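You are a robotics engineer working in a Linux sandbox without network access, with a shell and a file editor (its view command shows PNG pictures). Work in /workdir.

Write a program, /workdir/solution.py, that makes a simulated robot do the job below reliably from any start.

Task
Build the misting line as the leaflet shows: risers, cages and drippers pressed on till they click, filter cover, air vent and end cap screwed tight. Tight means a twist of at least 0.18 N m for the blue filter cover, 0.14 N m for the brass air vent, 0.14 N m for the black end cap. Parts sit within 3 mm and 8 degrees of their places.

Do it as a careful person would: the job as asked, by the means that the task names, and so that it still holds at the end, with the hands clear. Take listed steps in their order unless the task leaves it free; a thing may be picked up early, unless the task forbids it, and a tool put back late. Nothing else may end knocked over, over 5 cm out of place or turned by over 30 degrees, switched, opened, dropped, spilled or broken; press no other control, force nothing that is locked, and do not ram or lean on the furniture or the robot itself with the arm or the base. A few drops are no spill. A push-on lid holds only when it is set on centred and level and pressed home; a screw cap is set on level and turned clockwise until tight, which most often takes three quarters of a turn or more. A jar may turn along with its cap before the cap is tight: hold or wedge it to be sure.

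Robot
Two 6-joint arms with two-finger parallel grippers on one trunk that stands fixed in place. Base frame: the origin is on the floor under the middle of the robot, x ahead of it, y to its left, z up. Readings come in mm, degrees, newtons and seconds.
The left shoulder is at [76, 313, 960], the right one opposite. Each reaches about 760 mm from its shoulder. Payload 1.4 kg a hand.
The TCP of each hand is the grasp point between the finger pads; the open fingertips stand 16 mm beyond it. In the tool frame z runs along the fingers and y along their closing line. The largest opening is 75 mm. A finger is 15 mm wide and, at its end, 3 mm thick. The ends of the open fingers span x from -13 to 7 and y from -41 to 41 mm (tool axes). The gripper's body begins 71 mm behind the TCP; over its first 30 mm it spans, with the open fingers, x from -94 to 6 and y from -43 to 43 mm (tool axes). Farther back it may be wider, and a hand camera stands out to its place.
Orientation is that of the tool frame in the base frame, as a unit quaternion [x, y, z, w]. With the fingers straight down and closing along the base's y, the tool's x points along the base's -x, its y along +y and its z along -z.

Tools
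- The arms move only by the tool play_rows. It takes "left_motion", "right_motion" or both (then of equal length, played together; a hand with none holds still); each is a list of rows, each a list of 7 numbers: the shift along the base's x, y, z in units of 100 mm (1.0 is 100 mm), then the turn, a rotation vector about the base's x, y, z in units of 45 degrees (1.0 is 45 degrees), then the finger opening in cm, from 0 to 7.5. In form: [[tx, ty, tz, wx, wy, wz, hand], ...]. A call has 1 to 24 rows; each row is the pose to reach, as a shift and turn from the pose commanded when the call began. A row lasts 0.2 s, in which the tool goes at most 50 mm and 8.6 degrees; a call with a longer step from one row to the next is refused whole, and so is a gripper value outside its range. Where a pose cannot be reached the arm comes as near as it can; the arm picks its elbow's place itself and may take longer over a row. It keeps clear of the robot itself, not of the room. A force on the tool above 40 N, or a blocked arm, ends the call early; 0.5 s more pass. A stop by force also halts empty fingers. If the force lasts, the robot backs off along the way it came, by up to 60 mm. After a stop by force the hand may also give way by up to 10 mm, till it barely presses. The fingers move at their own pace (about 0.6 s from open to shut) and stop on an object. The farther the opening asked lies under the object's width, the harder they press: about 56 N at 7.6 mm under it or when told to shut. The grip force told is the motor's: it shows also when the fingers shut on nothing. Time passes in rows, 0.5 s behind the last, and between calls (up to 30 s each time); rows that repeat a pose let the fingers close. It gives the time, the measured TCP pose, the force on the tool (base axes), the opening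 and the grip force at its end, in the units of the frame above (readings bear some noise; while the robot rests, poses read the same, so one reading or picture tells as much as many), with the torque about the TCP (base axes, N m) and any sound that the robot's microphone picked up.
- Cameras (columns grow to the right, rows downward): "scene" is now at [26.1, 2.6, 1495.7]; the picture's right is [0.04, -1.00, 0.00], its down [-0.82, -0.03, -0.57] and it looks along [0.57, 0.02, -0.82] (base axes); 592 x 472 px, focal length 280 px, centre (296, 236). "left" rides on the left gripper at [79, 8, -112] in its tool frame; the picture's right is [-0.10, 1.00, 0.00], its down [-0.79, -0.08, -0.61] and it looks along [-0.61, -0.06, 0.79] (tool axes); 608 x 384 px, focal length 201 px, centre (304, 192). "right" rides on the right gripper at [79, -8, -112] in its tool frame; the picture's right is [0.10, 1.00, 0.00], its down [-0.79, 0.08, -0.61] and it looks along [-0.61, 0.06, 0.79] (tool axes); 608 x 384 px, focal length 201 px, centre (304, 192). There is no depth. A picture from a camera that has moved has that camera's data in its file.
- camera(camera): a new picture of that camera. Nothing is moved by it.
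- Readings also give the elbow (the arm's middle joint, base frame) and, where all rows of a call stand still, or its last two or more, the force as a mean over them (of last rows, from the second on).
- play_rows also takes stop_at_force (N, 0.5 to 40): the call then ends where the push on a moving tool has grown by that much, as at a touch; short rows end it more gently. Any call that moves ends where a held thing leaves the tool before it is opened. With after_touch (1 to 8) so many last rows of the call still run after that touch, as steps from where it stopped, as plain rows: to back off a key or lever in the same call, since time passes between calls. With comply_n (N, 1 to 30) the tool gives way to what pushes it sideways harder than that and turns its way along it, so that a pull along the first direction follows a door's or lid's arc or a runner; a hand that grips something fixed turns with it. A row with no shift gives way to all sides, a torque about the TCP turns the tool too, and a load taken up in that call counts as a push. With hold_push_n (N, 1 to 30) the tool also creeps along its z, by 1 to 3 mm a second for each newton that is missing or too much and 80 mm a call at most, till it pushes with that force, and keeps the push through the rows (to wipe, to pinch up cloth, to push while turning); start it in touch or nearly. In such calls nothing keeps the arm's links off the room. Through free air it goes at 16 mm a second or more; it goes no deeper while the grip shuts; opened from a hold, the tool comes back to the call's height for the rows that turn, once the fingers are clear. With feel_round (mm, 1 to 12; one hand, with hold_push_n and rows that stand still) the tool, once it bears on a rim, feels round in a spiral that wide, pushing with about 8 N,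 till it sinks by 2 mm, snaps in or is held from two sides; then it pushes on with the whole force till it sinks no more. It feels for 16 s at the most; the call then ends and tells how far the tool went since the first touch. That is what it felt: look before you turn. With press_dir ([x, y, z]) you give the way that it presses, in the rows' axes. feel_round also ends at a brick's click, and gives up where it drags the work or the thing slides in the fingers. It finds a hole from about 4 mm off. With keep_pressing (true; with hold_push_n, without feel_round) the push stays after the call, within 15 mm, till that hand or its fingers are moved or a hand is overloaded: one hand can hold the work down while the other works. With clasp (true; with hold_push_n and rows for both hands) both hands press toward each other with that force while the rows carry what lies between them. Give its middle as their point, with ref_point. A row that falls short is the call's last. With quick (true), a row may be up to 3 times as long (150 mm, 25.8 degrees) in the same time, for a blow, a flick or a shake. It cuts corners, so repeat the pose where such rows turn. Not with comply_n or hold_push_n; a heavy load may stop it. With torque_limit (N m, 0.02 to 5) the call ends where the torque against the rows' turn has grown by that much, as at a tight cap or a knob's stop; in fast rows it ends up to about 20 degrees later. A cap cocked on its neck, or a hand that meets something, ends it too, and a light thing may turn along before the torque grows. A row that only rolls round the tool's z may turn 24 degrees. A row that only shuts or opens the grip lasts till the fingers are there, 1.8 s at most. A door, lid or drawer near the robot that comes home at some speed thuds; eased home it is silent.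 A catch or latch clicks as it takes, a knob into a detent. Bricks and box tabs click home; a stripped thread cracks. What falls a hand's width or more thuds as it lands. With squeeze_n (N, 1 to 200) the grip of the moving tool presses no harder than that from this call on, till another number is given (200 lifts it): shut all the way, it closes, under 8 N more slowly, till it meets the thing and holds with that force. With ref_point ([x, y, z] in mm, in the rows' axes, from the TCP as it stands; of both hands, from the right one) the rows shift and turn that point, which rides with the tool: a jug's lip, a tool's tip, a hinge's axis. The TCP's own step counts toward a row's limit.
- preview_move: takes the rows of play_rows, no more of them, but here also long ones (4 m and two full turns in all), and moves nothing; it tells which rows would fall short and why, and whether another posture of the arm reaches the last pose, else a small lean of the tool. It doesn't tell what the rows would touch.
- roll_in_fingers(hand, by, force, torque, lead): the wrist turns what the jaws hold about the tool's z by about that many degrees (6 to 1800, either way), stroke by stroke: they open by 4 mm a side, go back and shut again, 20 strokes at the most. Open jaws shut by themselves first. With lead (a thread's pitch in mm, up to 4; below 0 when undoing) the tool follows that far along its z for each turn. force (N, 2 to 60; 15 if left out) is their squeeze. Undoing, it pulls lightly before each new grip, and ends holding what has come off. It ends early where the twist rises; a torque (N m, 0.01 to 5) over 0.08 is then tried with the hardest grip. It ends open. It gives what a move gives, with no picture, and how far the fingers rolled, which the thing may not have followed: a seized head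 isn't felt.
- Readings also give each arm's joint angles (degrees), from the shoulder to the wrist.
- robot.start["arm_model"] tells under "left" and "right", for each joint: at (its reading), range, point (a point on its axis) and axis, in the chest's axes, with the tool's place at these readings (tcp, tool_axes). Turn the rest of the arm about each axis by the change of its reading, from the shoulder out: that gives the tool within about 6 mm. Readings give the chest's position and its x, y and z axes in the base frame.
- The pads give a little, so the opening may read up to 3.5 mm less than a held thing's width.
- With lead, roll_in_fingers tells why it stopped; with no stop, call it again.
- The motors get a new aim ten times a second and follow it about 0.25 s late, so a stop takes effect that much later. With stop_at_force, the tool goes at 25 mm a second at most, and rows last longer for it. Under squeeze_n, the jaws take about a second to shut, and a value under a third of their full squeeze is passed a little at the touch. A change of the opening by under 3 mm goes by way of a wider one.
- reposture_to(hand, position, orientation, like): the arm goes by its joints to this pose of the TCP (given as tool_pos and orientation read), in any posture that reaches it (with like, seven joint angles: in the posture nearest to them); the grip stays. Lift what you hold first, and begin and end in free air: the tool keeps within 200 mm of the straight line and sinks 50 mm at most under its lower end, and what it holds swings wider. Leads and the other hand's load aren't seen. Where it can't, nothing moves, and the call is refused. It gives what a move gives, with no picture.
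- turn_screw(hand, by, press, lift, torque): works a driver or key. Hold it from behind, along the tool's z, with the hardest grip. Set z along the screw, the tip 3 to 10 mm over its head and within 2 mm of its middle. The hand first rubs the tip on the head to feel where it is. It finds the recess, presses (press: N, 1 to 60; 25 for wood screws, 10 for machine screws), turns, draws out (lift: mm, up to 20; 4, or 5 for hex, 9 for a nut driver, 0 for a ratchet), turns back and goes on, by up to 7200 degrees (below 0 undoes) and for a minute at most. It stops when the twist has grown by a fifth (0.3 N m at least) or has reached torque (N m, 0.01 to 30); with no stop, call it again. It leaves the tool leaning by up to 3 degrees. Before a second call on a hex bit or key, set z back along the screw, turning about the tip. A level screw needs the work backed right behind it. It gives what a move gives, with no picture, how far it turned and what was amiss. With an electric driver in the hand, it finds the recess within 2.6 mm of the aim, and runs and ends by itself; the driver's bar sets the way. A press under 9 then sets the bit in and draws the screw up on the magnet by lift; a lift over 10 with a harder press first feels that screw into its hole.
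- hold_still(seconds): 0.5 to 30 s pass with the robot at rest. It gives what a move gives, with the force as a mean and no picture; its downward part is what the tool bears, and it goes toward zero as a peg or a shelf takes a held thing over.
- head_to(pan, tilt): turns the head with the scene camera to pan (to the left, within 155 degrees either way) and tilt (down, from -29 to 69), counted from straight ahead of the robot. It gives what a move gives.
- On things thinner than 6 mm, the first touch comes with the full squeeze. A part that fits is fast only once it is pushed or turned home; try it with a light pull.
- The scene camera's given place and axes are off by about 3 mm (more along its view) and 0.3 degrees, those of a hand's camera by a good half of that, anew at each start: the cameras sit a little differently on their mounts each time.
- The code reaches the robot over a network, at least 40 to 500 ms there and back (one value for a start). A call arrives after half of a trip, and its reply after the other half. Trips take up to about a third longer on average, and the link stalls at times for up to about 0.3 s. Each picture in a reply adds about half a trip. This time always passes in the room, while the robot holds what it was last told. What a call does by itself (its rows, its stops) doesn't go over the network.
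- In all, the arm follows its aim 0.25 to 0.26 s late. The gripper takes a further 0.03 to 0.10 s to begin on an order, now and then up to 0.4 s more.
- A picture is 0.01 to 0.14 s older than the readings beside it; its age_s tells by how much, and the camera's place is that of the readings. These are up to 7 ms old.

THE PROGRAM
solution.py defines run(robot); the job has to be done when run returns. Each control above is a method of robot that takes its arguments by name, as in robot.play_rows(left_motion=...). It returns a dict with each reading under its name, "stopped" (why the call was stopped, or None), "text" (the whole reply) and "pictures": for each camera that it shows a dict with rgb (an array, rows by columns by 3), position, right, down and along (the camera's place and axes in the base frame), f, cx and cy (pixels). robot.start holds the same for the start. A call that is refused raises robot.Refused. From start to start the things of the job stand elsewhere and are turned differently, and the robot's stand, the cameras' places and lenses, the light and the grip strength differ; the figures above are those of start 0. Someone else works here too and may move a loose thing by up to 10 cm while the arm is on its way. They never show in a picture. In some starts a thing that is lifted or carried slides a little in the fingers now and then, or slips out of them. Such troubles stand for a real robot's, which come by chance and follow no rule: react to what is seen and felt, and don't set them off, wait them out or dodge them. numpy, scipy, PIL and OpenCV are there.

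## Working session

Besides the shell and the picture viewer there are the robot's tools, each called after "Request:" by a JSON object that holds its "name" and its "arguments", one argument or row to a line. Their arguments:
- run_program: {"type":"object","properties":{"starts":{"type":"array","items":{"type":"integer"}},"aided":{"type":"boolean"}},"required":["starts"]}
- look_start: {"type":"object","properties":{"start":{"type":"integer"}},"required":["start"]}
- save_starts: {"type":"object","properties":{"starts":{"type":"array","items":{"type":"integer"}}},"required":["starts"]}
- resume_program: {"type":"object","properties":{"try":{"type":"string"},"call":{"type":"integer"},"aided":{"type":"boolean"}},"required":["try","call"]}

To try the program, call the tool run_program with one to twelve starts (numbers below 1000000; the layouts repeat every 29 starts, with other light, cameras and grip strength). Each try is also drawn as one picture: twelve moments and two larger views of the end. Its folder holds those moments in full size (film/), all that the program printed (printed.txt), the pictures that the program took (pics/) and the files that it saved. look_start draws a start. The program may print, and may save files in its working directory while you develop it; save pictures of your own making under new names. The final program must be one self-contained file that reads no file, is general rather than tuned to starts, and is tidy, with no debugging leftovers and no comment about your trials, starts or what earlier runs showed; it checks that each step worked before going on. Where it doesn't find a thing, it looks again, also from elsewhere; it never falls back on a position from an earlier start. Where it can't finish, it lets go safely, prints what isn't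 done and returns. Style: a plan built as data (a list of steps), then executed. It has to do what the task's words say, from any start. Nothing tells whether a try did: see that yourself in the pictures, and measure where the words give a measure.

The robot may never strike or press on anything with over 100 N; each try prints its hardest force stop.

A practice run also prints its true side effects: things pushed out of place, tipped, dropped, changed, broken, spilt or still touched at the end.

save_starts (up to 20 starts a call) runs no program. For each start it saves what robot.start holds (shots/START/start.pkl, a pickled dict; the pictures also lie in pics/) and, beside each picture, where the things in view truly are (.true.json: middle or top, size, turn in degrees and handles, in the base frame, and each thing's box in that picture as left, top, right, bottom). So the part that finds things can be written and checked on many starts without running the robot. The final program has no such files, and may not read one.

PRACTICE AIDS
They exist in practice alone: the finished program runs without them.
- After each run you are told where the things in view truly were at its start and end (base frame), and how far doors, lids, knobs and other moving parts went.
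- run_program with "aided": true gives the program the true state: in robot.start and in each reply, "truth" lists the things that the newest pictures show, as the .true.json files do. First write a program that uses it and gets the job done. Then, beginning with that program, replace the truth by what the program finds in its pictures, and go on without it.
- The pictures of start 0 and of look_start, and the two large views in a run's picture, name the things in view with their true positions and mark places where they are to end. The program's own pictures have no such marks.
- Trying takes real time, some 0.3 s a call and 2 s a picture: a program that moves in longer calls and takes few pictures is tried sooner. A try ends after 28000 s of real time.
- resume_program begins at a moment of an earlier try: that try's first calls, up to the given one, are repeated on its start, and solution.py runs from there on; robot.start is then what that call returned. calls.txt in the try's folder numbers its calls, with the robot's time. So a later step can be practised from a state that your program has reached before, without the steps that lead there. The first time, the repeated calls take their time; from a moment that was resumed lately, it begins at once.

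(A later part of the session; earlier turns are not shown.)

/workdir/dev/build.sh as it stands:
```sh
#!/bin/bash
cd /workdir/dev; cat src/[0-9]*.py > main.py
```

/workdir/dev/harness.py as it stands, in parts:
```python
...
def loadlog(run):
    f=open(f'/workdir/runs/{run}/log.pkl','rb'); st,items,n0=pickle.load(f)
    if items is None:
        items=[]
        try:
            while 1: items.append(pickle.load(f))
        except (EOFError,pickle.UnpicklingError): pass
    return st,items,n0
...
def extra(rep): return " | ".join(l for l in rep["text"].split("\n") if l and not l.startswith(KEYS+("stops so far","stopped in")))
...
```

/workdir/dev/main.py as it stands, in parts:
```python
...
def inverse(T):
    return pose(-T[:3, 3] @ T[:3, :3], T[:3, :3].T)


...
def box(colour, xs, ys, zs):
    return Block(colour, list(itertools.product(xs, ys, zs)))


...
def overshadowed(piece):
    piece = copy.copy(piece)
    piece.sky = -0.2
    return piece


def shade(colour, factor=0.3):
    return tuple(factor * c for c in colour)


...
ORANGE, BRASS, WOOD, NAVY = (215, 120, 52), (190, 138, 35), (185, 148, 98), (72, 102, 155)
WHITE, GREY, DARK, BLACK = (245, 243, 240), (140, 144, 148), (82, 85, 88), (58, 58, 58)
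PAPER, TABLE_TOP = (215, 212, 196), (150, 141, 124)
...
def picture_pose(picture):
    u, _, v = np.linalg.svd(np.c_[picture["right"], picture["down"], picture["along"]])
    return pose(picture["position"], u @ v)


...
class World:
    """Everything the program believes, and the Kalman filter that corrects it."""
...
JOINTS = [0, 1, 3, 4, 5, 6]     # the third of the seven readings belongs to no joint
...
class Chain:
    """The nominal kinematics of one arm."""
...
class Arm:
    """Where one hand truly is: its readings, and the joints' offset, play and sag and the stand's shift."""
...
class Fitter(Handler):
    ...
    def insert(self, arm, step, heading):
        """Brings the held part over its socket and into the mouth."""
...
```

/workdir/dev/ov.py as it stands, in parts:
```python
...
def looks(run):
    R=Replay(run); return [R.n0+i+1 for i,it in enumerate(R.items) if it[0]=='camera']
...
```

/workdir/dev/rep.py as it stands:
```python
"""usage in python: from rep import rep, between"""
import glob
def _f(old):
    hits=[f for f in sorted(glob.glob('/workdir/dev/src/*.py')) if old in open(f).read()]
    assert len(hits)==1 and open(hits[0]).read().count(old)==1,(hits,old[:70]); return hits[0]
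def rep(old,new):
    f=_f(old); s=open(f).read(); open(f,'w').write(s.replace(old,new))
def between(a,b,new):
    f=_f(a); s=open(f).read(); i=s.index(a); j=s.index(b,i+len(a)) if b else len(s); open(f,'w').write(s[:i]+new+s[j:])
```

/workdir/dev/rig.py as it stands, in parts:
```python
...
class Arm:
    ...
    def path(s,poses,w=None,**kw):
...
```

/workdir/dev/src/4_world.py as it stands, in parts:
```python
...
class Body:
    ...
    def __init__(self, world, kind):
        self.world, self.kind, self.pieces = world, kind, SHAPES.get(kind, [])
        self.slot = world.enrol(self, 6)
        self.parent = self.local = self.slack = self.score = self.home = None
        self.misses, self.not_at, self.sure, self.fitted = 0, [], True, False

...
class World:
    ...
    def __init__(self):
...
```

```bash
cd /workdir/dev; python3 - <<'E'
from rep import rep, between
rep('''    def __init__(self, colour, corners):
        self.corners, self.tone = np.array(corners, float), colour
''','''    def __init__(self, colour, corners):
        self.corners, self.tone = np.array(corners, float), colour
''')
rep('''def overshadowed(piece):
    piece = copy.copy(piece)
    piece.sky = -0.2
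    return piece
''','''def lit(piece, sky):
    piece = copy.copy(piece)
    piece.sky = sky
    return piece
''')
rep('''([*map(overshadowed, body.pieces)] if body.held else body.pieces, body.pose) for body in bodies]''','''([lit(piece, -0.2) for piece in body.pieces] if body.held else body.pieces, body.pose)
                  for body in bodies]''')
rep('''[box(WOOD, (-110, 110), (-22.5, 22.5), (0, 20))]''','''[lit(box(PINE, (-110, 110), (-22.5, 22.5), (0, 20)), 0.57)]''')
rep('''[box(WOOD, (-65, 65), (-22.5, 22.5), (0, 20))]''','''[lit(box(PINE, (-65, 65), (-22.5, 22.5), (0, 20)), 0.57)]''')
rep('''PAPER, TABLE_TOP = (215, 212, 196), (150, 141, 124)''','''PINE, PAPER, TABLE_TOP = (160, 131, 92), (215, 212, 196), (150, 141, 124)''')
rep('''(7.6, 0), (7.6, 10.1), (3.05, 10.1)''','''(7.6, 0), (7.6, 10.1, shade(WHITE, 0.76)), (3.05, 10.1)''')
E
./build.sh; grep -n -E "spinner" ../runs/025_start9/log.txt | grep -E "hover|around|held" | head -12;  grep -n -E "spinner" ../runs/025_start7/log.txt | grep -E "hover|around|held" | head -6; grep -n -E "spinner" ../runs/025_start5/log.txt | grep -E "hover|around|held" | head -6;  grep -n -E "spinner" ../runs/025_start8/log.txt | grep -E "hover|around|held" | head -16
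```

```text
232:  [850] hover part=spinner:0.78 moved=[-0.01 0.02 -0]
233:  [859] around part=spinner:0.50 off=[0.03 0.4 0.05]
235:  [862] held part=spinner:0.71 width=13.90 shift=[-7.2 -0.04 -5.0 -0.04 4.9 0.03]
236:  [865] held part=spinner:0.00 width=13.90 shift=[-0 -0 -0 -0 0 0]
237:  [872] held part=spinner:0.00 width=13.90 shift=[0 0 0 0 -0 -0]
240:  [886] held part=spinner:0.00 width=13.90 shift=[-0 -0 -0 -0 0 0]
243:  [902] held part=spinner:0.00 width=13.90 shift=[-0 0 -0 0 0 -0]
246:  [913] held part=spinner:0.00 width=13.90 shift=[-0 0 -0 0 0 -0]
249:  [928] held part=spinner:0.00 width=13.90 shift=[-0 0 -0 0 0 -0]
252:  [943] held part=spinner:0.00 width=13.90 shift=[-0 -0 -0 -0 0 0]
256:  [962] held part=spinner:0.84 width=13.90 shift=[-1.2 0.01 -0.36 -0.16 -3.6 0.19]
259:  [979] hover part=spinner:0.75 moved=[0 -0 0]
215:  [757] hover part=spinner:0.87 moved=[0.02 0.04 -0.02]
216:  [762] around part=spinner:0.66 off=[-0.34 -0.77 -2.0]
218:  [767] held part=spinner:0.66 width=14.20 shift=[-7.1 -0.14 -4.9 -0.65 4.4 0.57]
219:  [770] held part=spinner:0.00 width=14.20 shift=[-0 -0 -0 -0 0 0]
220:  [775] held part=spinner:0.00 width=14.20 shift=[-0 0 -0 0 0 -0]
223:  [792] held part=spinner:0.00 width=14.20 shift=[0 0 0 0 0 -0]
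220:  [769] hover part=spinner:0.86 moved=[0.01 0.01 0.02]
221:  [775] around part=spinner:0.72 off=[-0.37 0.32 -2.6]
223:  [779] held part=spinner:0.63 width=14.30 shift=[-7.5 -0.09 -4.9 -0.51 4.7 0.49]
224:  [782] held part=spinner:0.00 width=14.30 shift=[-0.01 -0 -0 -0 0 0]
225:  [786] held part=spinner:0.00 width=14.30 shift=[-0 0 -0 0 0 -0]
228:  [802] held part=spinner:0.00 width=14.30 shift=[-0 0 -0 0 0 -0]
253:  [935] hover part=spinner:0.84 moved=[0.04 -0 0.01]
254:  [940] around part=spinner:0.77 off=[-0.04 0.22 -2.4]
256:  [945] held part=spinner:0.54 width=13.90 shift=[0.2 -0.03 0.11 0.09 0.06 -0.08]
257:  [948] held part=spinner:0.69 width=13.90 shift=[-0.01 -0.07 0.01 0.15 -0.22 -0.13]
258:  [951] held part=spinner:0.71 width=13.90 shift=[-0 -0.04 0 0.05 -0.11 -0.04]
264:  [966] hover part=spinner:0.86 moved=[-0.25 -0.14 0]
265:  [971] around part=spinner:0.57 off=[-1.6 0.96 -2.7]
267:  [979] held part=spinner:0.74 width=14.20 shift=[0.35 -0.04 0.3 -0.13 -0.8 0.13]
268:  [982] held part=spinner:0.78 width=14.20 shift=[0.08 -0.04 0.12 0.22 -0.42 -0.21]
269:  [986] held part=spinner:0.56 width=14.20 shift=[-0.22 0.06 0.24 -0.31 -0.3 0.3]
275:  [999] hover part=spinner:0.78 moved=[-0.07 -0.03 -0.01]
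276:  [1009] around part=spinner:0.30 off=[-1.6 -0.7 -2.4]
279:  [1015] hover part=spinner:0.87 moved=[0.08 0.07 -0]
280:  [1020] around part=spinner:0.30 off=[0.02 -1.6 -1.8]
283:  [1026] hover part=spinner:0.68 moved=[0.03 0.08 -0]
284:  [1032] around part=spinner:0.36 off=[-0.03 -0.2 -2.0]
```

```bash
cd /workdir/dev; python3 ov.py 025 32 9:859 862 962 7:762 767 5:775 779 8:945 948 951 1009 1020
```

```text
9:859 spinner:0.78 spinner:0.72
862 spinner:0.72 spinner*:0.60
962 spinner:0.68 spinner*:0.39 spinner:0.69
7:762 spinner:0.72 spinner:0.68
767 spinner*:0.61 spinner:0.69
5:775 spinner:0.71
779 spinner*:0.67
8:945 spinner*:0.83
948 spinner*:0.70 nozzle:0.83
951 spinner*:0.53 nozzle:0.75
1009 seal stand:0.74 spinner:0.67 seal:0.35
1020 seal stand:0.76 spinner:0.62 seal:0.33
```

View /workdir/tmp/a.png

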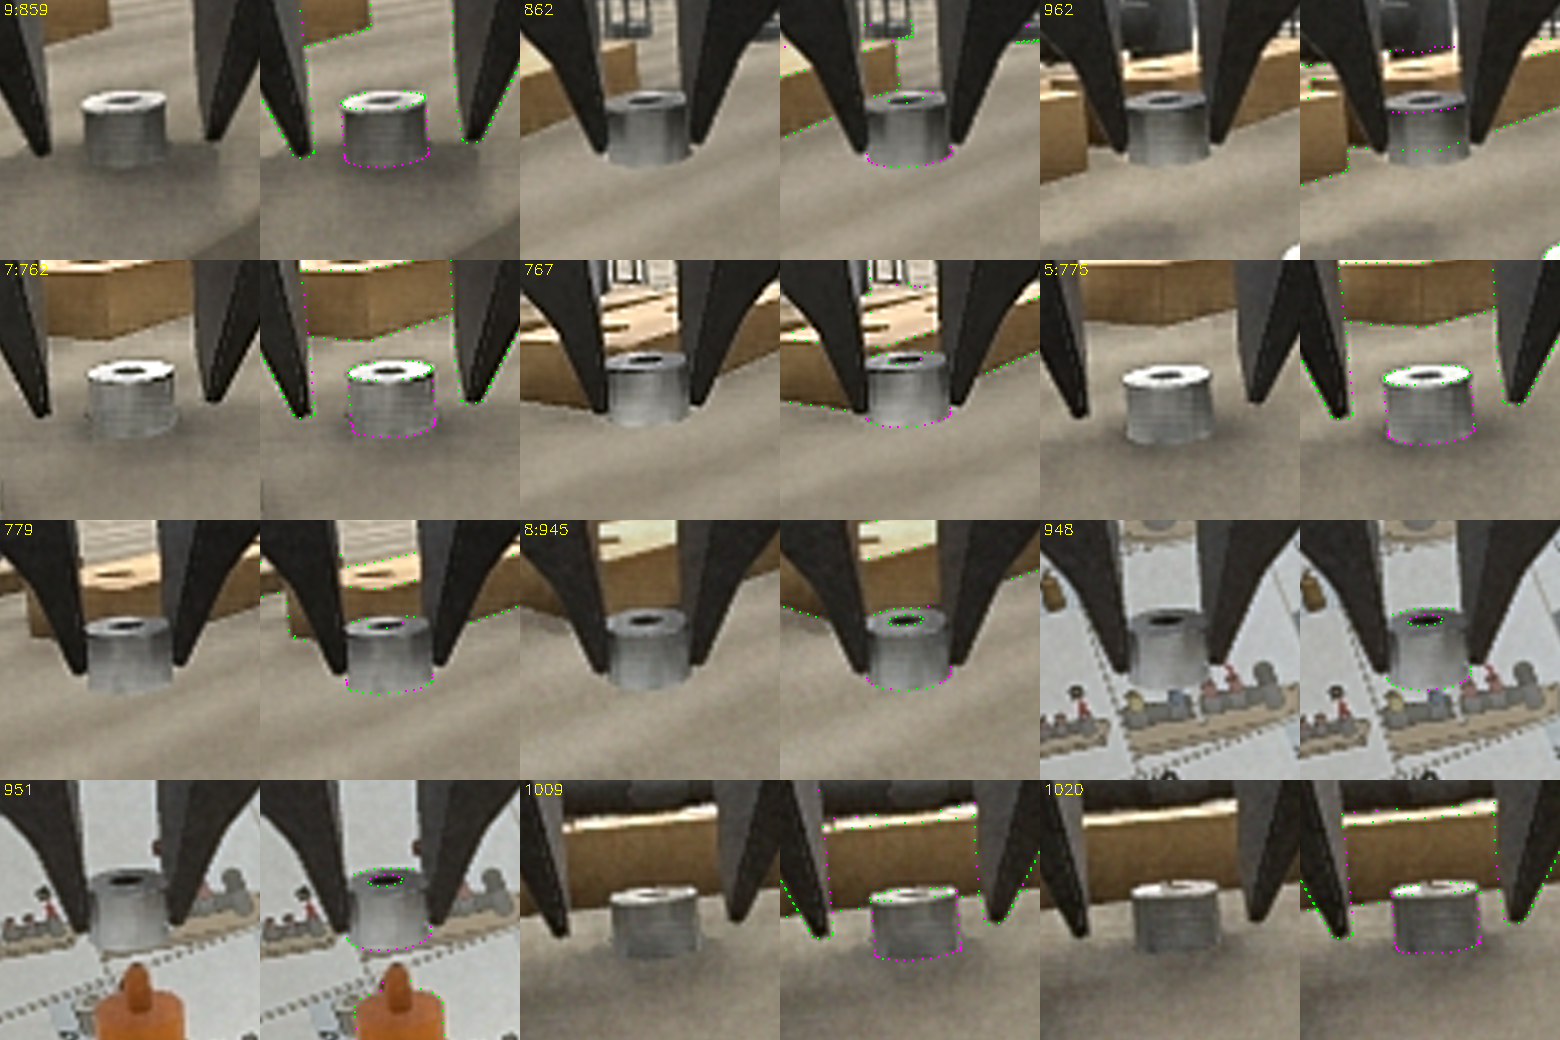

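```bash
cd /workdir/runs; python3 - <<'E'
import glob,re,numpy as np
for d in sorted(glob.glob('025_*')):
    prev=None
    for l in open(d+'/log.txt'):
        if ' held ' in l:
            s=np.array([float(x or 0) for x in [t if t not in('-','') else '0' for t in l.split('shift=[')[1].split(']')[0].split()]])
            if np.hypot(s[0],s[2])>1.3 or abs(s[4])>2.5: print(d[9:],'first' if 'grip' in prev else '',l.strip()[:110])
        prev=l
E
```

```text
10 first [517] held part=green riser:0.66 width=20.20 shift=[2.5 1.3 -0.22 -0.67 0.51 0.66]
10 first [548] held part=yellow riser:0.66 width=20.50 shift=[-2.4 -1.2 3.2 0.48 -2.9 -0.58]
11  [247] held part=end cap:0.61 width=32.20 shift=[-1.1 0.05 0.76 -0.26 -3.6 0.22]
11 first [489] held part=vent:0.71 width=23.50 shift=[2.7 0.14 1.1 -0.26 0.55 0.21]
3 first [653] held part=yellow riser:0.62 width=20.20 shift=[-1.3 -0.24 1.6 0.06 -1.2 -0.09]
3 first [960] held part=cage:0.70 width=27.80 shift=[0.7 0.08 -1.1 -0.01 1.1 0.01]
5  [539] held part=dripper:0.64 width=22.40 shift=[0.73 -0.16 -2.9 0.06 0.12 -0.07]
5 first [623] held part=yellow riser:0.62 width=20.30 shift=[-1.6 -0.32 0.94 0.13 -1.1 -0.16]
5 first [748] held part=nozzle:0.57 width=14.80 shift=[1.2 0.04 0.78 0.03 0.38 -0.04]
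5 first [779] held part=spinner:0.63 width=14.30 shift=[-7.5 -0.09 -4.9 -0.51 4.7 0.49]
5 first [909] held part=spinner:0.13 width=14.30 shift=[6.1 0.81 -14.3 0.05 0 0.04]
7 first [250] held part=end cap:0.92 width=32.40 shift=[0.31 -0.03 0.37 0.1 -3.4 -0.07]
7  [257] held part=end cap:0.65 width=32.40 shift=[-0.24 -0.08 -1.2 -0.14 -5.2 0.1]
7  [274] held part=end cap:0.78 width=32.40 shift=[0.48 -0.02 1.0 0.31 5.3 -0.19]
7 first [597] held part=yellow riser:0.65 width=20.60 shift=[0.25 1.5 1.8 -0.63 -0.74 0.76]
7 first [767] held part=spinner:0.66 width=14.20 shift=[-7.1 -0.14 -4.9 -0.65 4.4 0.57]
7  [868] held part=spinner:0.72 width=14.20 shift=[-0.28 -0.14 1.7 0.26 0.11 -0.32]
7 first [1000] held part=spinner:0.77 width=13.90 shift=[-7.6 0.02 -4.9 -0.22 1.5 0.26]
7 first [1132] held part=spinner:0.79 width=13.90 shift=[-7.2 0.04 -4.9 0.26 5.2 -0.37]
8 first [752] held part=green riser:0.75 width=20.30 shift=[2.9 0.31 -0.92 -0.2 1.7 0.17]
8 first [781] held part=yellow riser:0.66 width=20.70 shift=[-1.2 -0.7 1.0 0.34 -1.1 -0.34]
8 first [1067] held part=cage:0.68 width=27.90 shift=[1.1 -0.45 -1.5 0.37 2.2 -0.52]
8  [1097] held part=cage:0.65 width=27.90 shift=[1.5 -0.03 -2.3 -0.1 3.6 0.24]
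8  [1114] held part=cage:0.67 width=27.90 shift=[1.4 0.12 -2.7 0.03 5.6 0.04]
8  [1131] held part=cage:0.67 width=27.90 shift=[0.73 -0.03 -2.3 0.06 4.0 -0.06]
9 first [723] held part=blue riser:0.82 width=20.70 shift=[1.5 -0.46 -0.59 0.21 0.89 -0.24]
9 first [862] held part=spinner:0.71 width=13.90 shift=[-7.2 -0.04 -5.0 -0.04 4.9 0.03]
9  [962] held part=spinner:0.84 width=13.90 shift=[-1.2 0.01 -0.36 -0.16 -3.6 0.19]
9 first [990] held part=spinner:0.52 width=13.90 shift=[-7.8 0.08 -4.4 0.13 4.5 -0.16]
9 first [1126] held part=spinner:0.46 width=13.90 shift=[-7.3 0.03 -5.0 0.13 4.2 -0.11]
9 first [1252] held part=spinner:0.52 width=13.90 shift=[-7.8 0.04 -4.5 0.12 4.7 -0.12]
9  [1354] held part=spinner:0.83 width=13.90 shift=[-1.1 0.01 -0.42 -0.25 -3.3 0.27]
9 first [1383] held part=spinner:0.49 width=13.90 shift=[-7.0 -0.05 -5.2 -0.5 5.0 0.47]
9  [1476] held part=spinner:0.82 width=13.90 shift=[-1.1 -0.03 -0.2 0.23 -3.6 -0.2]
9 first [1761] held part=cage:0.70 width=27.90 shift=[-1.5 -0.11 -0.28 -0.05 -0.25 0.07]
```

```bash
cd /workdir/runs; sed -n '/## end cap/,/284/p' 025_start2/log.txt | cut -c1-210; echo; sed -n '/## end cap/,/\[250\]/p' 025_start7/log.txt | cut -c1-210; echo;  sed -n '/## vent/,/\[491\]/p' 025_start11/log.txt | cut -c1-210
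```

```text
## end cap state 217 t=388.1 real=394 cpu=26
  [217] way arm=right cost=0.95 angles=[35.0 28.2 12.7]
  [220] hover part=end cap:0.71 moved=[-0.01 0.2 0.07]
  [228] around part=end cap:0.61 off=[0.33 -0.46 -0.67]
  [229] grip width=32.40
  [231] held part=end cap:0.81 width=32.40 shift=[-0.21 0.07 -0.29 -0.07 -0.74 0.05]
  [234] held part=end cap:0.80 width=32.40 shift=[-0.04 0.02 -0.07 -0.03 -0.38 0.02]
  [237] held part=end cap:0.84 width=32.40 shift=[0.08 -0.04 -0.13 0.05 -0 -0.04]
  [241] in aim=[1.1 0.55 3.9] nod=[-0.64 -0.56 -5.3] at=[-0.64 -0.56 -5.3] force=[-1.6 0 0.4] elbow=71.80
  [244] push n=2 at=[0.15 -0.65 0.4] force=[0.8 1.4 1.7] part=end cap:0.37
  [246] stroke range=[-47.5 72.5] tilt=33.79
  [254] turn turned=115.06 part=end cap:0.51 at=[-0.1 0.11 7.1] off=[-3.7 -0.89 -6.8] torque=[-0.16 -0.14 0.06] force=[-5.2 -2.3 0] w=32.60
  [265] trouble step=end cap what=the grip on the end cap is wrong
  [268] way arm=right cost=0.95 angles=[35.0 12.7 12.7]
  [270] hover part=end cap:0.47 moved=[-0.2 -0.35 -0.23]
  [278] around part=end cap:0.37 off=[-2.1 -0.7 -3.4]
  [280] grip width=32.40
  [282] held part=end cap:0.52 width=32.40 shift=[0.69 -0.05 -0.01 0.09 -1.6 -0.07]
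  [284] trouble step=end cap what=the right arm was stopped: stopped in row 4 (right hand): the force on the tool passed its limit at 48 N (the readings are from after the stop); the commanded pose is now the m

## end cap state 198 t=387.3 real=378 cpu=24
  [198] way arm=right cost=0.95 angles=[35.0 29.1 12.4]
  [201] hover part=end cap:0.75 moved=[-0.02 0.02 -0.01]
  [206] around part=end cap:0.64 off=[0.04 1.0 -0.96]
  [209] grip width=32.40
  [211] held part=end cap:0.73 width=32.40 shift=[-0.43 0.02 -0.62 -0.01 -0.96 0.01]
  [214] held part=end cap:0.94 width=32.40 shift=[0.1 0.05 -0.18 -0.22 -0.08 0.15]
  [218] held part=end cap:0.57 width=32.40 shift=[0.1 -0.03 -0.14 0.02 0.08 -0.02]
  [224] in aim=[0.27 -0.7 0.28] nod=[-0.02 -0.65 -0.83] at=[-1.2 -0.47 -5.9] force=[-3.8 0.2 1.2] elbow=68.20
  [227] push n=2 at=[0.31 -0.65 0.61] force=[0.3 1.1 3.9] part=end cap:0.57
  [229] stroke range=[-47.0 73.0] tilt=33.78
  [232] trouble step=end cap what=out of reach
  [235] way arm=right cost=1.00 angles=[35.0 12.3 12.3]
  [238] hover part=end cap:0.59 moved=[-0.36 -0.24 0.12]
  [245] around part=end cap:0.59 off=[-1.9 -0.16 -4.0]
  [248] grip width=32.40
  [250] held part=end cap:0.92 width=32.40 shift=[0.31 -0.03 0.37 0.1 -3.4 -0.07]

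## vent state 328 t=604.0 real=675 cpu=33
  [328] way arm=left cost=2.24 angles=[35.0 -26.5 10.7]
  [332] hover part=vent:0.71 moved=[0.01 -0.03 -0.01]
  [337] around part=vent:0.73 off=[-0.09 0 -1.4]
  [339] grip width=23.20
  [341] held part=vent:0.73 width=23.20 shift=[0.83 -0.06 -0.09 0.06 0.73 -0.04]
  [344] held part=vent:0.86 width=23.20 shift=[0.08 0.01 -0.33 -0.02 -0.26 0.01]
  [349] held part=vent:0.83 width=23.20 shift=[0.06 0.03 -0.25 -0.05 0.1 0.03]
  [353] in aim=[0.77 0.39 1.3] nod=[-0.4 -0.36 -4.9] at=[-0.4 -0.36 -4.9] force=[-0.5 -0.2 -0.8] elbow=63.10
  [356] push n=2 at=[0 0.08 0.55] force=[1.0 0.5 3.0] part=vent:0.81
  [358] stroke range=[-9.5 45.5] tilt=35.16
  [365] turn turned=51.15 part=vent:0.04 at=[-0 -0 6.0] off=[-4.1 0.6 -5.3] torque=[-0.44 0.18 0.01] force=[3.9 -0.7 -0.1] w=23.80
  [375] turn turned=102.03 part=vent:0.07 at=[0.01 0.02 6.4] off=[-7.9 3.0 -8.1] torque=[-0.43 -0.15 0.02] force=[0.8 -0.2 -0.2] w=23.20
  [384] tighten heading=33.84 torque=[0.01 0.08 0.06]
  [385] tighten heading=32.16 torque=[-0.1 -0.09 0.05]
  [386] tighten heading=29.33 torque=[-0.04 -0.06 0.05]
  [387] tighten heading=26.80 torque=[-0.09 -0.07 0.04]
  [388] turn turned=153.42 part=vent:0.07 at=[0.01 0.02 6.1] off=[-3.3 -1.3 -6.2] torque=[-0.55 0.42 0.07] force=[4.8 0.4 3.3] w=23.50
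  [396] turn turned=203.57 part=vent:0.07 at=[0.01 0.02 5.8] off=[-7.5 3.6 -6.8] torque=[-0.33 -0.18 0.04] force=[-2.0 -0.6 0] w=23.80
  [405] turn turned=254.58 part=vent:0.08 at=[0.01 0.02 5.6] off=[-6.7 2.9 -3.3] torque=[-0.35 0.03 -0.01] force=[2.1 -1.4 1.4] w=23.20
  [413] turn turned=306.00 part=vent:0.08 at=[0.01 0.02 5.3] off=[-3.5 0.35 -5.2] torque=[-0.43 0.31 0.01] force=[5.1 -1.5 -0.3] w=23.20
  [421] turn turned=357.39 part=vent:0.08 at=[0.01 0.02 5.0] off=[-5.0 1.7 -6.6] torque=[-0.43 0.13 0.02] force=[1.2 0.2 0.5] w=23.80
  [428] turn turned=408.25 part=vent:0.08 at=[0.01 0.02 4.7] off=[-4.2 1.3 -5.0] torque=[-0.27 -0.17 -0.01] force=[-2.6 1.9 0.4] w=23.80
  [437] turn turned=459.29 part=vent:0.08 at=[0.01 0.02 4.4] off=[-2.8 -0.23 -6.3] torque=[-0.58 -0.1 0.08] force=[1.2 -0.1 -0.7] w=23.50
  [445] turn turned=510.20 part=vent:0.08 at=[0.01 0.02 4.1] off=[-4.6 0.01 -6.3] torque=[-0.49 0.17 0.07] force=[-0.6 0.3 0.3] w=23.50
  [453] turn turned=560.80 part=vent:0.08 at=[0.01 0.02 3.9] off=[-4.1 0.69 -5.0] torque=[-0.4 0.16 0.03] force=[3.6 -0.6 -0.6] w=23.80
  [461] turn turned=611.47 part=vent:0.08 at=[0.01 0.02 3.6] off=[-3.9 0.57 -4.1] torque=[-0.42 0.22 0.04] force=[3.3 -1.5 1.5] w=23.20
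  [466] trouble step=vent what=out of reach
  [469] way arm=left cost=2.40 angles=[40.0 10.7 10.6]
  [471] hover part=vent:0.11 moved=[-0 0 0]
  [471] trouble step=vent what=the vent isn't where it was
  [471] way arm=left cost=2.40 angles=[40.0 10.7 10.6]
  [473] hover part=vent:0.79 moved=[-0.02 0.01 -0.17]
  [481] around part=vent:0.72 off=[-5.2 0.17 -6.8]
  [487] grip width=23.50
  [489] held part=vent:0.71 width=23.50 shift=[2.7 0.14 1.1 -0.26 0.55 0.21]
  [491] trouble step=vent what=the left arm was stopped: stopped in row 5 (left hand): the arm was blocked; the commanded pose is now the measured one
```

```bash
cd /workdir/dev; cat ../tmp/lg.py | head -30; python3 ../tmp/lg.py 025_start2 244 266; grep -A12 "stroke" ../runs/025_start3/log.txt | grep turn | cut -c1-170 | head -30
```

```text
import sys,pickle
sys.path.insert(0,'/workdir/dev')
from harness import *
run,a,b=sys.argv[1],int(sys.argv[2]),int(sys.argv[3])
st,items,n0=loadlog(run)
for i,(nm,kw,rep) in enumerate(items):
    n=n0+i+1
    if a<=n<=b and nm!='camera':
        side='left' if 'left_motion' in kw or kw.get('hand')=='left' else 'right'
        rows=kw.get(side+'_motion')
        print(n,nm,side,{k:v for k,v in kw.items() if 'motion' not in k}, 'rows',len(rows or []), (np.array(rows[-1])*[100,100,100,45,45,45,10]) if rows else '')
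        if len(sys.argv)>4 and rows: print(np.array(rows)*[100,100,100,45,45,45,10])
        if rep: print('    ',rep[side+'_tool_pos'],'w',rep[side+'_width'],'F',rep[side+'_force'],rep['stopped'],extra(rep))
245 reposture_to right {'hand': 'right', 'position': [620.8, -166.7, 828.8], 'orientation': [-0.12301790040685856, 0.9361362177302408, 0.03000436595289233, 0.3280477344182895], 'like': [13.7, 50.5, 0.0, 72.7, 18.4, 90.6, -1.5]} rows 0 
     [620.9, -165.5, 830.0] w 32.4 F [-2.2, -0.6, 1.0] None 
246 play_rows right {} rows 3 [ 0.   0.   0.   0.   0.   0.  41.4]
     [621.0, -165.7, 830.0] w 41.5 F [-0.1, 0.3, 0.5] None 
247 play_rows right {} rows 11 [ 4.24 -5.87 -9.73 -5.1  -0.63 59.85 41.4 ]
     [631.4, -172.4, 824.6] w 41.5 F [-4.0, 0.2, -0.4] None 
249 play_rows right {} rows 4 [ 3.17  2.52  5.02  0.11 -0.31  0.04 41.4 ]
     [628.9, -171.0, 826.8] w 41.5 F [-0.7, 0.3, 0.4] None 
250 play_rows right {} rows 4 [ 1.7   1.39  1.55  0.1  -0.29  0.   41.4 ]
     [630.5, -170.1, 824.5] w 41.5 F [4.9, -0.5, -0.3] None 
251 play_rows right {} rows 4 [ 0.44  0.8   2.43  0.1  -0.26  0.03 41.4 ]
     [632.2, -169.6, 826.6] w 41.5 F [3.4, -0.2, 0.7] None 
252 play_rows right {} rows 3 [0. 0. 0. 0. 0. 0. 0.]
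     [631.5, -169.8, 825.6] w 32.6 F [4.1, -0.2, 0.1] None 
253 play_rows right {'torque_limit': 0.45} rows 24 [ -13.     11.79   -5.2     9.99    3.34 -111.82    0.  ]
     [619.0, -156.6, 823.8] w 32.6 F [-1.9, -0.8, 0.4] None 
254 play_rows right {'torque_limit': 0.45} rows 2 [-0.99 -2.08 -7.38 -0.28  0.83 -4.29  0.  ]
     [620.5, -156.8, 822.3] w 32.6 F [-5.2, -2.3, 0.0] None 
256 reposture_to right {'hand': 'right', 'position': [620.5, -156.8, 822.3], 'orientation': [0.33892629154651144, 0.8878069229890918, -0.08698108367122857, 0.2989349887091649], 'like': [19.3, 64.9, 0.0, 43.6, 49.3, 119.6, 55.2]} rows 0 
     [620.9, -156.5, 822.9] w 32.6 F [-5.8, -3.4, -0.1] None 
257 play_rows right {} rows 3 [ 0.   0.   0.   0.   0.   0.  41.4]
     [618.2, -156.9, 817.6] w 41.5 F [1.9, 0.9, 0.3] None 
258 play_rows right {} rows 19 [ 10.79 -13.64   5.34  -9.2   -2.45 115.2   41.4 ]
     [646.7, -168.9, 847.1] w 41.8 F [-3.1, -0.6, -0.3] None 
260 play_rows right {} rows 4 [ -1.84 -16.09   2.87  -0.23   0.17  -0.88  41.4 ]
     [627.9, -185.7, 824.4] w 41.5 F [2.1, 0.2, -0.5] None 
261 play_rows right {} rows 4 [ 7.98  2.46 11.22  0.09 -1.78 -0.3  41.4 ]
     [637.8, -183.6, 843.4] w 41.5 F [-3.4, 0.4, 0.3] None 
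262 play_rows right {} rows 4 [ 0.48  1.26  0.01 -0.03 -0.53 -0.14 41.4 ]
     [636.9, -182.9, 839.4] w 41.5 F [5.4, -0.6, 3.6] None 
263 play_rows right {} rows 3 [0. 0. 0. 0. 0. 0. 0.]
     [636.0, -184.3, 843.3] w 0.0 F [-3.3, 0.3, -1.1] None 
264 reposture_to right {'hand': 'right', 'position': [636.0, -184.3, 843.3], 'orientation': [-0.5797021096537915, 0.7516137697580196, 0.13992809543367385, 0.2818551636592573], 'like': [6.4, 67.4, 0.0, 34.1, 56.6, 59.7, -62.8]} rows 0 
     [636.6, -184.8, 843.0] w 0.0 F [0.9, 0.1, -0.2] None 
265 play_rows right {} rows 3 [ 0.   0.   0.   0.   0.   0.  41.4]
     [635.7, -185.8, 841.8] w 41.0 F [1.9, 0.1, 0.6] None 
266 reposture_to right {'hand': 'right', 'position': [635.7, -185.8, 841.8], 'orientation': [-0.5798344808801912, 0.7527851105220413, 0.1389603324868045, 0.27892037959581617], 'like': [6.4, 67.8, 0.0, 33.7, 57.0, 59.9, -62.900000000000006]} rows 0 
     [635.0, -186.1, 841.5] w 41.0 F [-0.6, -1.0, -0.4] None 
  [126] turn turned=86.72 part=cover:0.75 at=[0.02 0.01 6.2] off=[0.9 -0.26 -2.2] torque=[-0.17 -0.33 0.02] force=[-4.6 -0.7 -0.1] w=48.80
  [133] turn turned=172.67 part=cover:0.68 at=[0.03 0.12 5.6] off=[0.44 -1.5 -3.4] torque=[-0.45 -0.28 0.08] force=[-3.5 0.1 -0.3] w=49.00
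  [139] turn turned=260.00 part=cover:0.68 at=[0.03 0.12 5.1] off=[0.78 -0.09 -2.2] torque=[-0.07 -0.29 0.01] force=[-0.9 0.1 1.3] w=49.00
  [144] turn turned=347.32 part=cover:0.68 at=[0.03 0.12 4.6] off=[0.31 0.05 -3.2] torque=[-0.4 -0.33 0.06] force=[-5.0 -0.3 0.9] w=49.00
  [150] turn turned=434.23 part=cover:0.71 at=[0.04 0.12 4.1] off=[0.93 -0.13 -3.2] torque=[-0.35 -0.18 0.06] force=[-2.4 -0.2 0] w=49.00
  [155] turn turned=521.26 part=cover:0.71 at=[0.04 0.12 3.6] off=[0.59 0.59 -3.4] torque=[-0.21 -0.22 0.08] force=[-2.2 0.2 0.7] w=48.50
  [161] turn turned=608.07 part=cover:0.71 at=[0.04 0.12 3.2] off=[0.93 1.3 -3.2] torque=[-0.19 -0.38 0.03] force=[-2.6 -0.3 0.4] w=48.50
  [167] turn turned=694.70 part=cover:0.71 at=[0.04 0.12 2.7] off=[0.82 2.0 -2.7] torque=[-0.2 -0.15 0.04] force=[1.5 0.3 0.4] w=48.80
  [173] turn turned=781.11 part=cover:0.70 at=[0.06 0.13 2.2] off=[1.0 1.9 -2.3] torque=[-0.13 -0.16 0] force=[-1.6 0.7 0.7] w=49.00
  [179] turn turned=868.56 part=cover:0.70 at=[0.06 0.13 1.7] off=[1.2 1.1 -2.9] torque=[-0.1 -0.42 0] force=[-3.5 0.1 -1.3] w=49.00
  [272] turn turned=111.72 part=end cap:0.57 at=[0.24 0.24 6.9] off=[-0.63 -0.9 -2.2] torque=[-0.37 0.73 0.03] force=[6.2 2.0 3.6] w=32.20
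  [283] turn turned=222.71 part=end cap:0.55 at=[0.46 -0.03 6.5] off=[-0.77 1.7 1.2] torque=[-0.07 0.17 -0.03] force=[2.5 0.9 5.0] w=32.50
  [290] turn turned=333.81 part=end cap:0.55 at=[0.46 -0.03 5.9] off=[-0.79 -0.05 -0.31] torque=[-0.22 0.38 -0.04] force=[5.1 2.2 2.3] w=32.00
  [296] turn turned=444.55 part=end cap:0.55 at=[0.46 -0.03 5.3] off=[-1.4 1.5 -2.1] torque=[-0.09 0.35 0.01] force=[1.3 -0.2 1.2] w=32.00
  [304] turn turned=556.17 part=end cap:0.55 at=[0.44 -0.11 4.8] off=[-1.0 2.5 -2.9] torque=[0.28 -0.47 0.05] force=[-6.1 -2.2 0.1] w=32.50
  [310] turn turned=667.11 part=end cap:0.55 at=[0.44 -0.11 4.2] off=[0.08 -1.7 -0.64] torque=[-0.36 0.37 0.01] force=[1.5 1.2 1.6] w=32.00
  [316] turn turned=777.06 part=end cap:0.55 at=[0.44 -0.11 3.5] off=[-0.98 0 -2.3] torque=[-0.39 0.58 0.07] force=[-2.5 -0.4 2.6] w=32.00
  [322] turn turned=887.65 part=end cap:0.55 at=[0.44 -0.11 2.9] off=[-0.63 -0.86 -0.3] torque=[-0.3 0.24 0.02] force=[0.1 1.0 1.2] w=32.50
  [386] turn turned=45.14 part=vent:0.79 at=[-0.03 0.01 6.5] off=[-0.96 -1.7 -3.1] torque=[-0.38 -0.28 0.09] force=[-2.7 1.5 1.0] w=23.20
  [395] turn turned=91.20 part=vent:0.79 at=[-0.03 -0.04 6.4] off=[-1.5 0.38 -2.4] torque=[-0.23 0.15 0.05] force=[-1.1 1.1 2.3] w=23.80
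  [400] turn turned=137.26 part=vent:0.79 at=[-0.03 -0.04 6.1] off=[-1.2 1.1 -4.5] torque=[-0.04 0.31 0.06] force=[5.3 -2.2 1.3] w=23.20
  [406] turn turned=183.21 part=vent:0.79 at=[-0.03 -0.04 5.8] off=[-0.2 0.31 -0.9] torque=[-0.2 0.12 0.04] force=[-0.5 0.6 4.0] w=23.80
  [413] turn turned=228.54 part=vent:0.76 at=[-0.02 -0.06 5.5] off=[-1.2 0.86 -0.96] torque=[-0.18 0.03 0.06] force=[-0.7 0.9 4.3] w=23.50
  [418] turn turned=274.39 part=vent:0.76 at=[-0.02 -0.06 5.2] off=[-1.0 1.0 -2.7] torque=[-0.07 0.06 0.05] force=[0.2 -0.1 3.1] w=23.80
  [423] turn turned=319.94 part=vent:0.76 at=[-0.02 -0.06 5.0] off=[-0.47 0.66 -3.1] torque=[-0.06 0.13 0.04] force=[1.5 -0.5 0.5] w=23.50
  [429] turn turned=366.01 part=vent:0.76 at=[-0.02 -0.06 4.7] off=[-1.1 0.25 -3.8] torque=[-0.15 0.01 0.09] force=[-1.2 1.2 3.7] w=23.50
  [437] turn turned=412.03 part=vent:0.75 at=[-0.02 -0.07 4.5] off=[-1.5 0.53 -3.2] torque=[-0.04 0.14 0.07] force=[0.8 0.5 1.6] w=23.50
  [443] turn turned=458.50 part=vent:0.75 at=[-0.02 -0.07 4.2] off=[-0.54 1.3 -1.3] torque=[-0.16 -0.04 0.03] force=[-0.5 0.4 3.4] w=23.50
  [449] turn turned=504.15 part=vent:0.75 at=[-0.02 -0.07 4.0] off=[-0.55 1.6 -2.3] torque=[-0.22 0.08 0.1] force=[1.9 0.1 2.6] w=23.50
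  [454] turn turned=550.17 part=vent:0.75 at=[-0.02 -0.07 3.7] off=[-1.4 0.85 -3.4] torque=[-0.21 0.13 0.07] force=[-0.1 0.8 3.0] w=23.50
```

```bash
cd /workdir/dev; python3 -c "
from ov import *
print([n for n in looks('025_start2') if 240<n<285],[n for n in looks('025_start11') if 350<n<490],[n for n in looks('025_start7') if 225<n<250])"; python3 ov.py 025 60 2:244 248 255 257 278 11:356 360 366 368 390 481 7:231
```

```text
[244, 248, 255, 259, 268, 270, 278, 282] [356, 360, 366, 370, 400, 432, 465, 469, 471, 473, 481, 489] [227, 231, 235, 238, 245]
2:244 end cap*:0.37
248 end cap:0.50 nozzle:0.68
255 end cap:0.38Traceback (most recent call last):
  File "/workdir/dev/ov.py", line 17, in <module>
    g,arm,v=seen(run,n,R)
            ~~~~^^^^^^^^^
  File "/workdir/dev/ov.py", line 7, in seen
    g=fix(pickle.load(open(f'/workdir/runs/{run}/state/{n-1}.pkl','rb'))); g.robot=R or Replay(run); g.robot.n=n-1
                      ~~~~^^^^^^^^^^^^^^^^^^^^^^^^^^^^^^^^^^^^^^^^^^^^^
FileNotFoundError: [Errno 2] No such file or directory: '/workdir/runs/025_start2/state/256.pkl'
```

```bash
cd /workdir/dev; python3 ov.py 025 60 2:244 248 255 259 278 11:356 360 366 370 400 481 7:231
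```

```text
2:244 end cap*:0.37
248 end cap:0.50 nozzle:0.68
255 end cap:0.38
259 end cap:0.19
278 end cap:0.39
11:356 cover:0.78 vent*:0.81 seal:0.90
360 cover:0.03 vent:0.04 seal:0.02
366 cover:0.86 vent:0.79 seal:0.93
370 cover:0.03 vent:0.07 seal:0.03
400 cover:0.04 vent:0.08 seal:0.03
481 cover:0.73 vent:0.72 seal:0.91
7:231 cage:0.62 end cap:0.57
```

View /workdir/tmp/a.png

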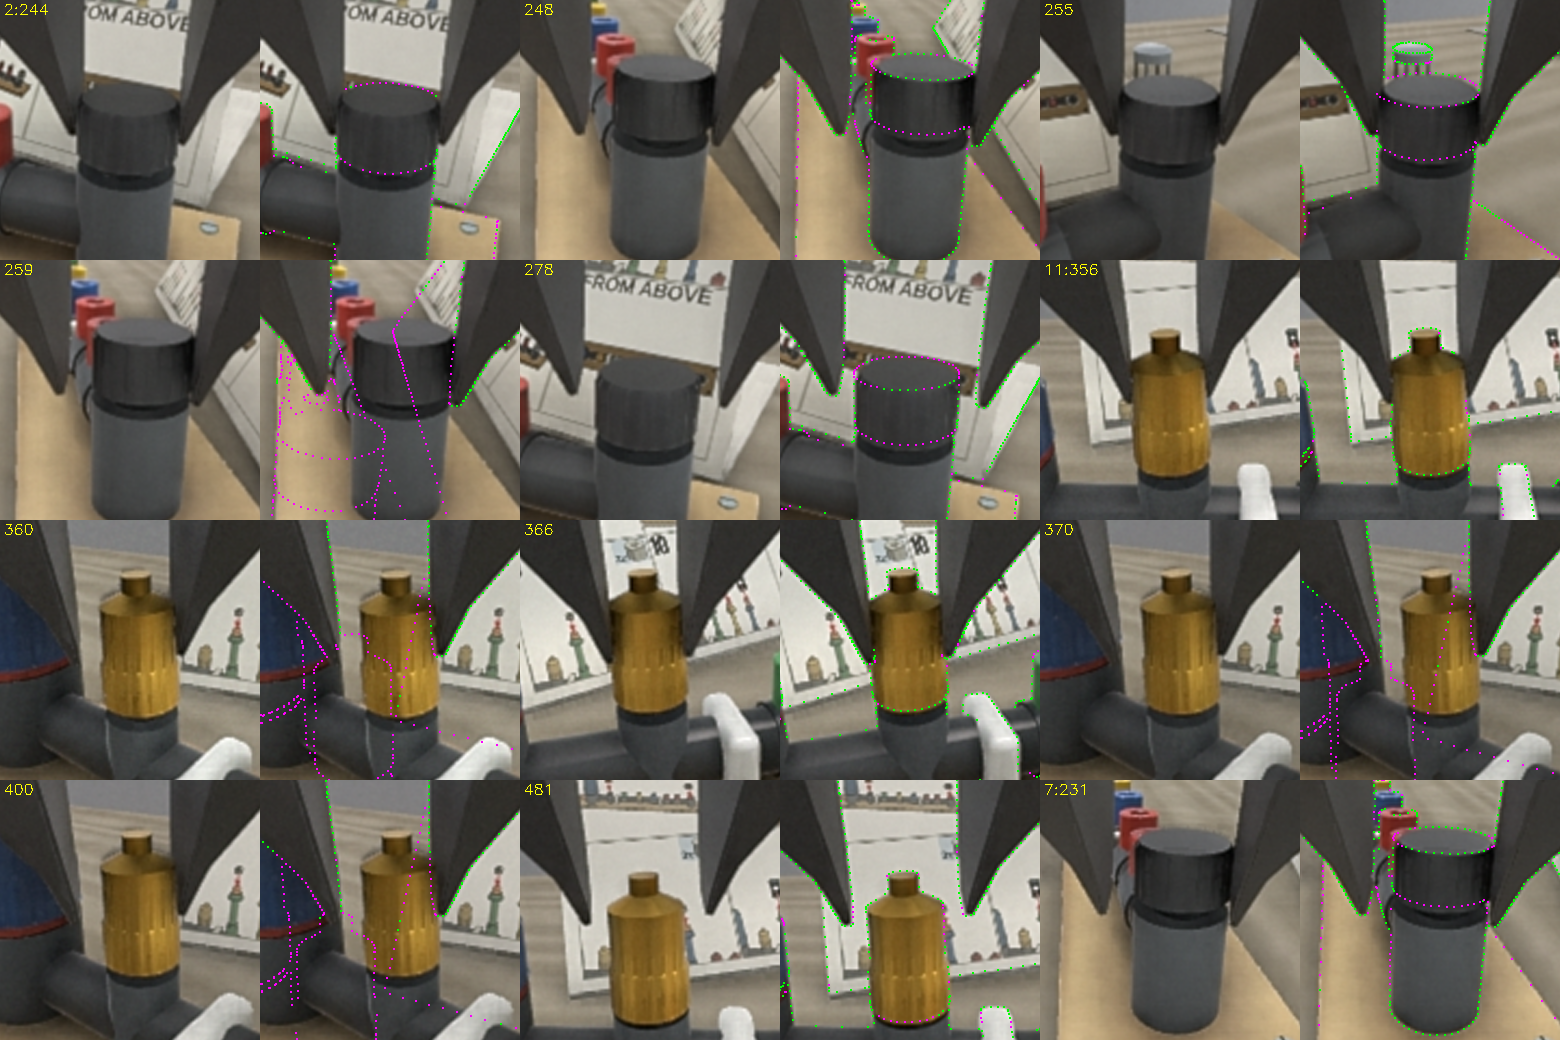

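```bash
cd /workdir/dev; cat > ../tmp/sw.py <<'E'
import sys; sys.path.insert(0,'/workdir/dev')
from harness import *
from main import *
run,side,a,b=sys.argv[1],sys.argv[2],int(sys.argv[3]),int(sys.argv[4])
st,items,n0=loadlog(run); ch=Chain(st,side)
R=Arm(World(),st,side); mount=R.mount
for i,(nm,kw,rep) in enumerate(items):
    n=n0+i+1
    if a<=n<=b:
        if nm=='camera':
            p=rep['pictures'][kw['camera']]; T=picture_pose(p)@inverse(mount); print(n,'   cam',T[:3,3].round(1),{k:p[k] for k in p if 'age' in k},[k for k in rep if k not in('pictures','text')][:5])
        else:
            rows=kw.get(side+'_motion'); print(n,nm[:4],len(rows or []),'t',rep['t'],rep[side+'_tool_pos'],np.array(rep[side+'_joint angles'])[JOINTS],'w',rep[side+'_width'],'F',rep[side+'_force'],rep['stopped'] or '',extra(rep))
E
python3 ../tmp/sw.py 025_start11 left 356 377; python3 ../tmp/sw.py 025_start11 left 461 467; python3 ../tmp/sw.py 025_start2 right 256 263;  python3 ../tmp/sw.py 025_start7 right 229 233
```

```text
356    cam [621.8 155.4 840.3] {'age_s': 0.097} ['stopped', 'taken']
357 repo 0 t 648.9 [622.3, 155.1, 840.8] [ 16.8  53.4  63.3  28.8 104.2  23.7] w 23.2 F [-1.9, 1.4, -1.4]  
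358 play 3 t 650.3 [622.4, 154.8, 840.7] [ 16.8  53.4  63.3  28.7 104.3  23.6] w 32.2 F [-0.2, -0.3, 0.5]  
359 play 8 t 652.6 [633.7, 146.9, 853.5] [ 19.9  71.   25.   61.4 120.5  61.8] w 32.5 F [-1.9, 1.1, 1.4]  
360    cam [632.4 147.5 852.2] {'age_s': 0.093} ['stopped', 'taken']
361 play 4 t 654.3 [621.0, 150.3, 829.8] [ 19.9  71.7  27.9  61.7 120.3  61.8] w 32.5 F [3.0, -1.8, 0.3]  
362 play 4 t 655.6 [619.4, 151.0, 832.0] [ 19.9  71.4  28.   62.2 120.2  61.8] w 32.5 F [-0.7, 0.5, -0.6]  
363 play 4 t 657.0 [620.6, 150.6, 832.6] [ 19.9  72.6  25.5  63.5 120.2  61.8] w 32.5 F [-1.2, 0.2, -0.5]  
364 play 3 t 658.4 [624.8, 147.8, 833.6] [ 20.   73.8  23.   63.9 120.1  61.8] w 23.8 F [2.0, -0.7, 0.2]  
365 play 13 t 662.4 [616.7, 156.8, 835.2] [15.2 50.3 71.  21.4 95.   8.3] w 23.8 F [3.9, -0.7, -0.1]  
366    cam [616.3 156.7 835.8] {'age_s': 0.104} ['stopped', 'taken']
367 repo 0 t 663.6 [617.3, 157.2, 834.9] [15.1 50.4 71.  21.2 94.7  8.3] w 23.8 F [-3.6, 1.1, 1.9]  
368 play 3 t 664.9 [617.6, 156.7, 835.6] [15.2 50.3 71.  21.1 94.8  8.3] w 32.8 F [-0.2, 0.2, 0.5]  
369 play 10 t 667.7 [637.9, 144.7, 863.1] [ 19.9  71.9  21.3  62.7 120.5  61.5] w 32.8 F [-1.5, 0.2, 3.3]  
370    cam [636.6 144.7 861.9] {'age_s': 0.1} ['stopped', 'taken']
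371 play 4 t 669.4 [618.2, 150.4, 830.0] [ 20.   70.5  30.2  60.9 120.2  61.6] w 32.8 F [3.7, -2.9, 2.0]  
372 play 4 t 670.8 [615.8, 149.3, 830.3] [ 20.1  70.9  29.2  62.1 120.1  61.6] w 32.8 F [-0.2, -0.7, -0.6]  
373 play 4 t 672.1 [621.1, 147.8, 833.1] [ 20.1  74.1  22.2  65.2 119.9  61.6] w 32.8 F [-2.2, -0.2, -0.3]  
374 play 3 t 673.5 [622.8, 145.3, 832.1] [ 20.2  74.2  22.3  64.5 119.7  61.5] w 23.2 F [1.6, -0.6, 0.4]  
375 play 13 t 677.1 [613.2, 159.1, 833.0] [15.1 50.1 71.5 21.9 94.9  7.9] w 23.2 F [0.8, -0.2, -0.2]  
376 repo 0 t 677.9 [613.4, 158.3, 833.4] [15.1 50.  71.7 21.5 94.6  8. ] w 23.2 F [1.0, -0.1, 2.2]  
377 play 3 t 679.2 [613.1, 158.2, 833.0] [15.2 50.  71.7 21.6 94.9  8. ] w 33.1 F [-0.5, -0.6, -0.6]  
461 play 13 t 827.0 [616.8, 156.6, 834.2] [15.5 49.8 72.6 19.5 95.8  8.2] w 23.2 F [3.3, -1.5, 1.5]  
462 repo 0 t 827.8 [616.7, 155.2, 834.6] [15.6 49.8 72.6 19.3 95.6  8.4] w 23.2 F [2.4, -0.8, -1.0]  
463 play 3 t 829.2 [617.1, 156.5, 834.4] [15.4 49.8 72.6 19.4 95.6  8.4] w 32.2 F [0.1, -0.1, -0.2]  
464 play 10 t 831.8 [635.0, 146.0, 854.1] [ 19.7  71.2  24.4  61.4 119.8  61.4] w 32.5 F [-2.5, 1.8, 0.9]  
465    cam [635.3 145.9 855.9] {'age_s': 0.116} ['stopped', 'taken']
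466 play 4 t 833.7 [625.8, 147.6, 836.4] [ 19.9  75.8  18.3  66.4 120.   61.5] w 32.5 F [0.1, 0.0, -0.1]  
467 repo 0 t 834.5 [626.9, 147.9, 836.2] [ 19.9  76.7  16.5  67.1 120.   61.5] w 32.2 F [-0.3, -1.2, 0.9]  
256 repo 0 t 450.6 [620.9, -156.5, 822.9] [ 19.4  65.4  42.4  50.3 119.6  55.6] w 32.6 F [-5.8, -3.4, -0.1]  
257 play 3 t 452.0 [618.2, -156.9, 817.6] [ 19.4  65.2  44.   49.3 119.7  55.5] w 41.5 F [1.9, 0.9, 0.3]  
258 play 19 t 456.4 [646.7, -168.9, 847.1] [  7.8  67.9  33.4  53.6  59.8 -62.8] w 41.8 F [-3.1, -0.6, -0.3]  
259    cam [ 647.9 -168.7  850.1] {'age_s': 0.043} ['stopped', 'taken']
260 play 4 t 458.7 [627.9, -185.7, 824.4] [  6.4  68.6  35.4  57.   59.5 -63.7] w 41.5 F [2.1, 0.2, -0.5]  
261 play 4 t 460.1 [637.8, -183.6, 843.4] [  6.5  68.3  32.4  57.4  59.6 -63.3] w 41.5 F [-3.4, 0.4, 0.3]  
262 play 4 t 461.6 [636.9, -182.9, 839.4] [  6.6  67.9  34.2  56.1  59.7 -62.7] w 41.5 F [5.4, -0.6, 3.6]  
263 play 3 t 463.1 [636.0, -184.3, 843.3] [  6.4  67.4  34.1  56.6  59.7 -62.8] w 0.0 F [-3.3, 0.3, -1.1]  
229 play 3 t 441.1 [621.5, -167.9, 823.2] [13.9 52.8 68.5 22.6 91.7 -2.6] w 41.4 F [-0.3, -0.3, -1.0]  
230 play 11 t 444.2 [636.3, -171.6, 825.9] [  8.1  72.5  27.4  59.7  61.1 -64. ] w 41.5 F [-4.9, -0.9, 2.0]  
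231    cam [ 633.1 -171.3  819.3] {'age_s': 0.016} ['stopped', 'taken']
232 play 4 t 446.8 [628.0, -171.6, 809.7] [  8.2  80.1  14.9  68.   61.1 -64.1] w 41.5 F [0.8, 0.7, -0.4]  
233 repo 0 t 447.8 [635.6, -171.6, 814.5] [  8.1  77.2  20.3  63.5  61.2 -64.1] w 41.5 F [2.7, -0.9, -1.1]  
```

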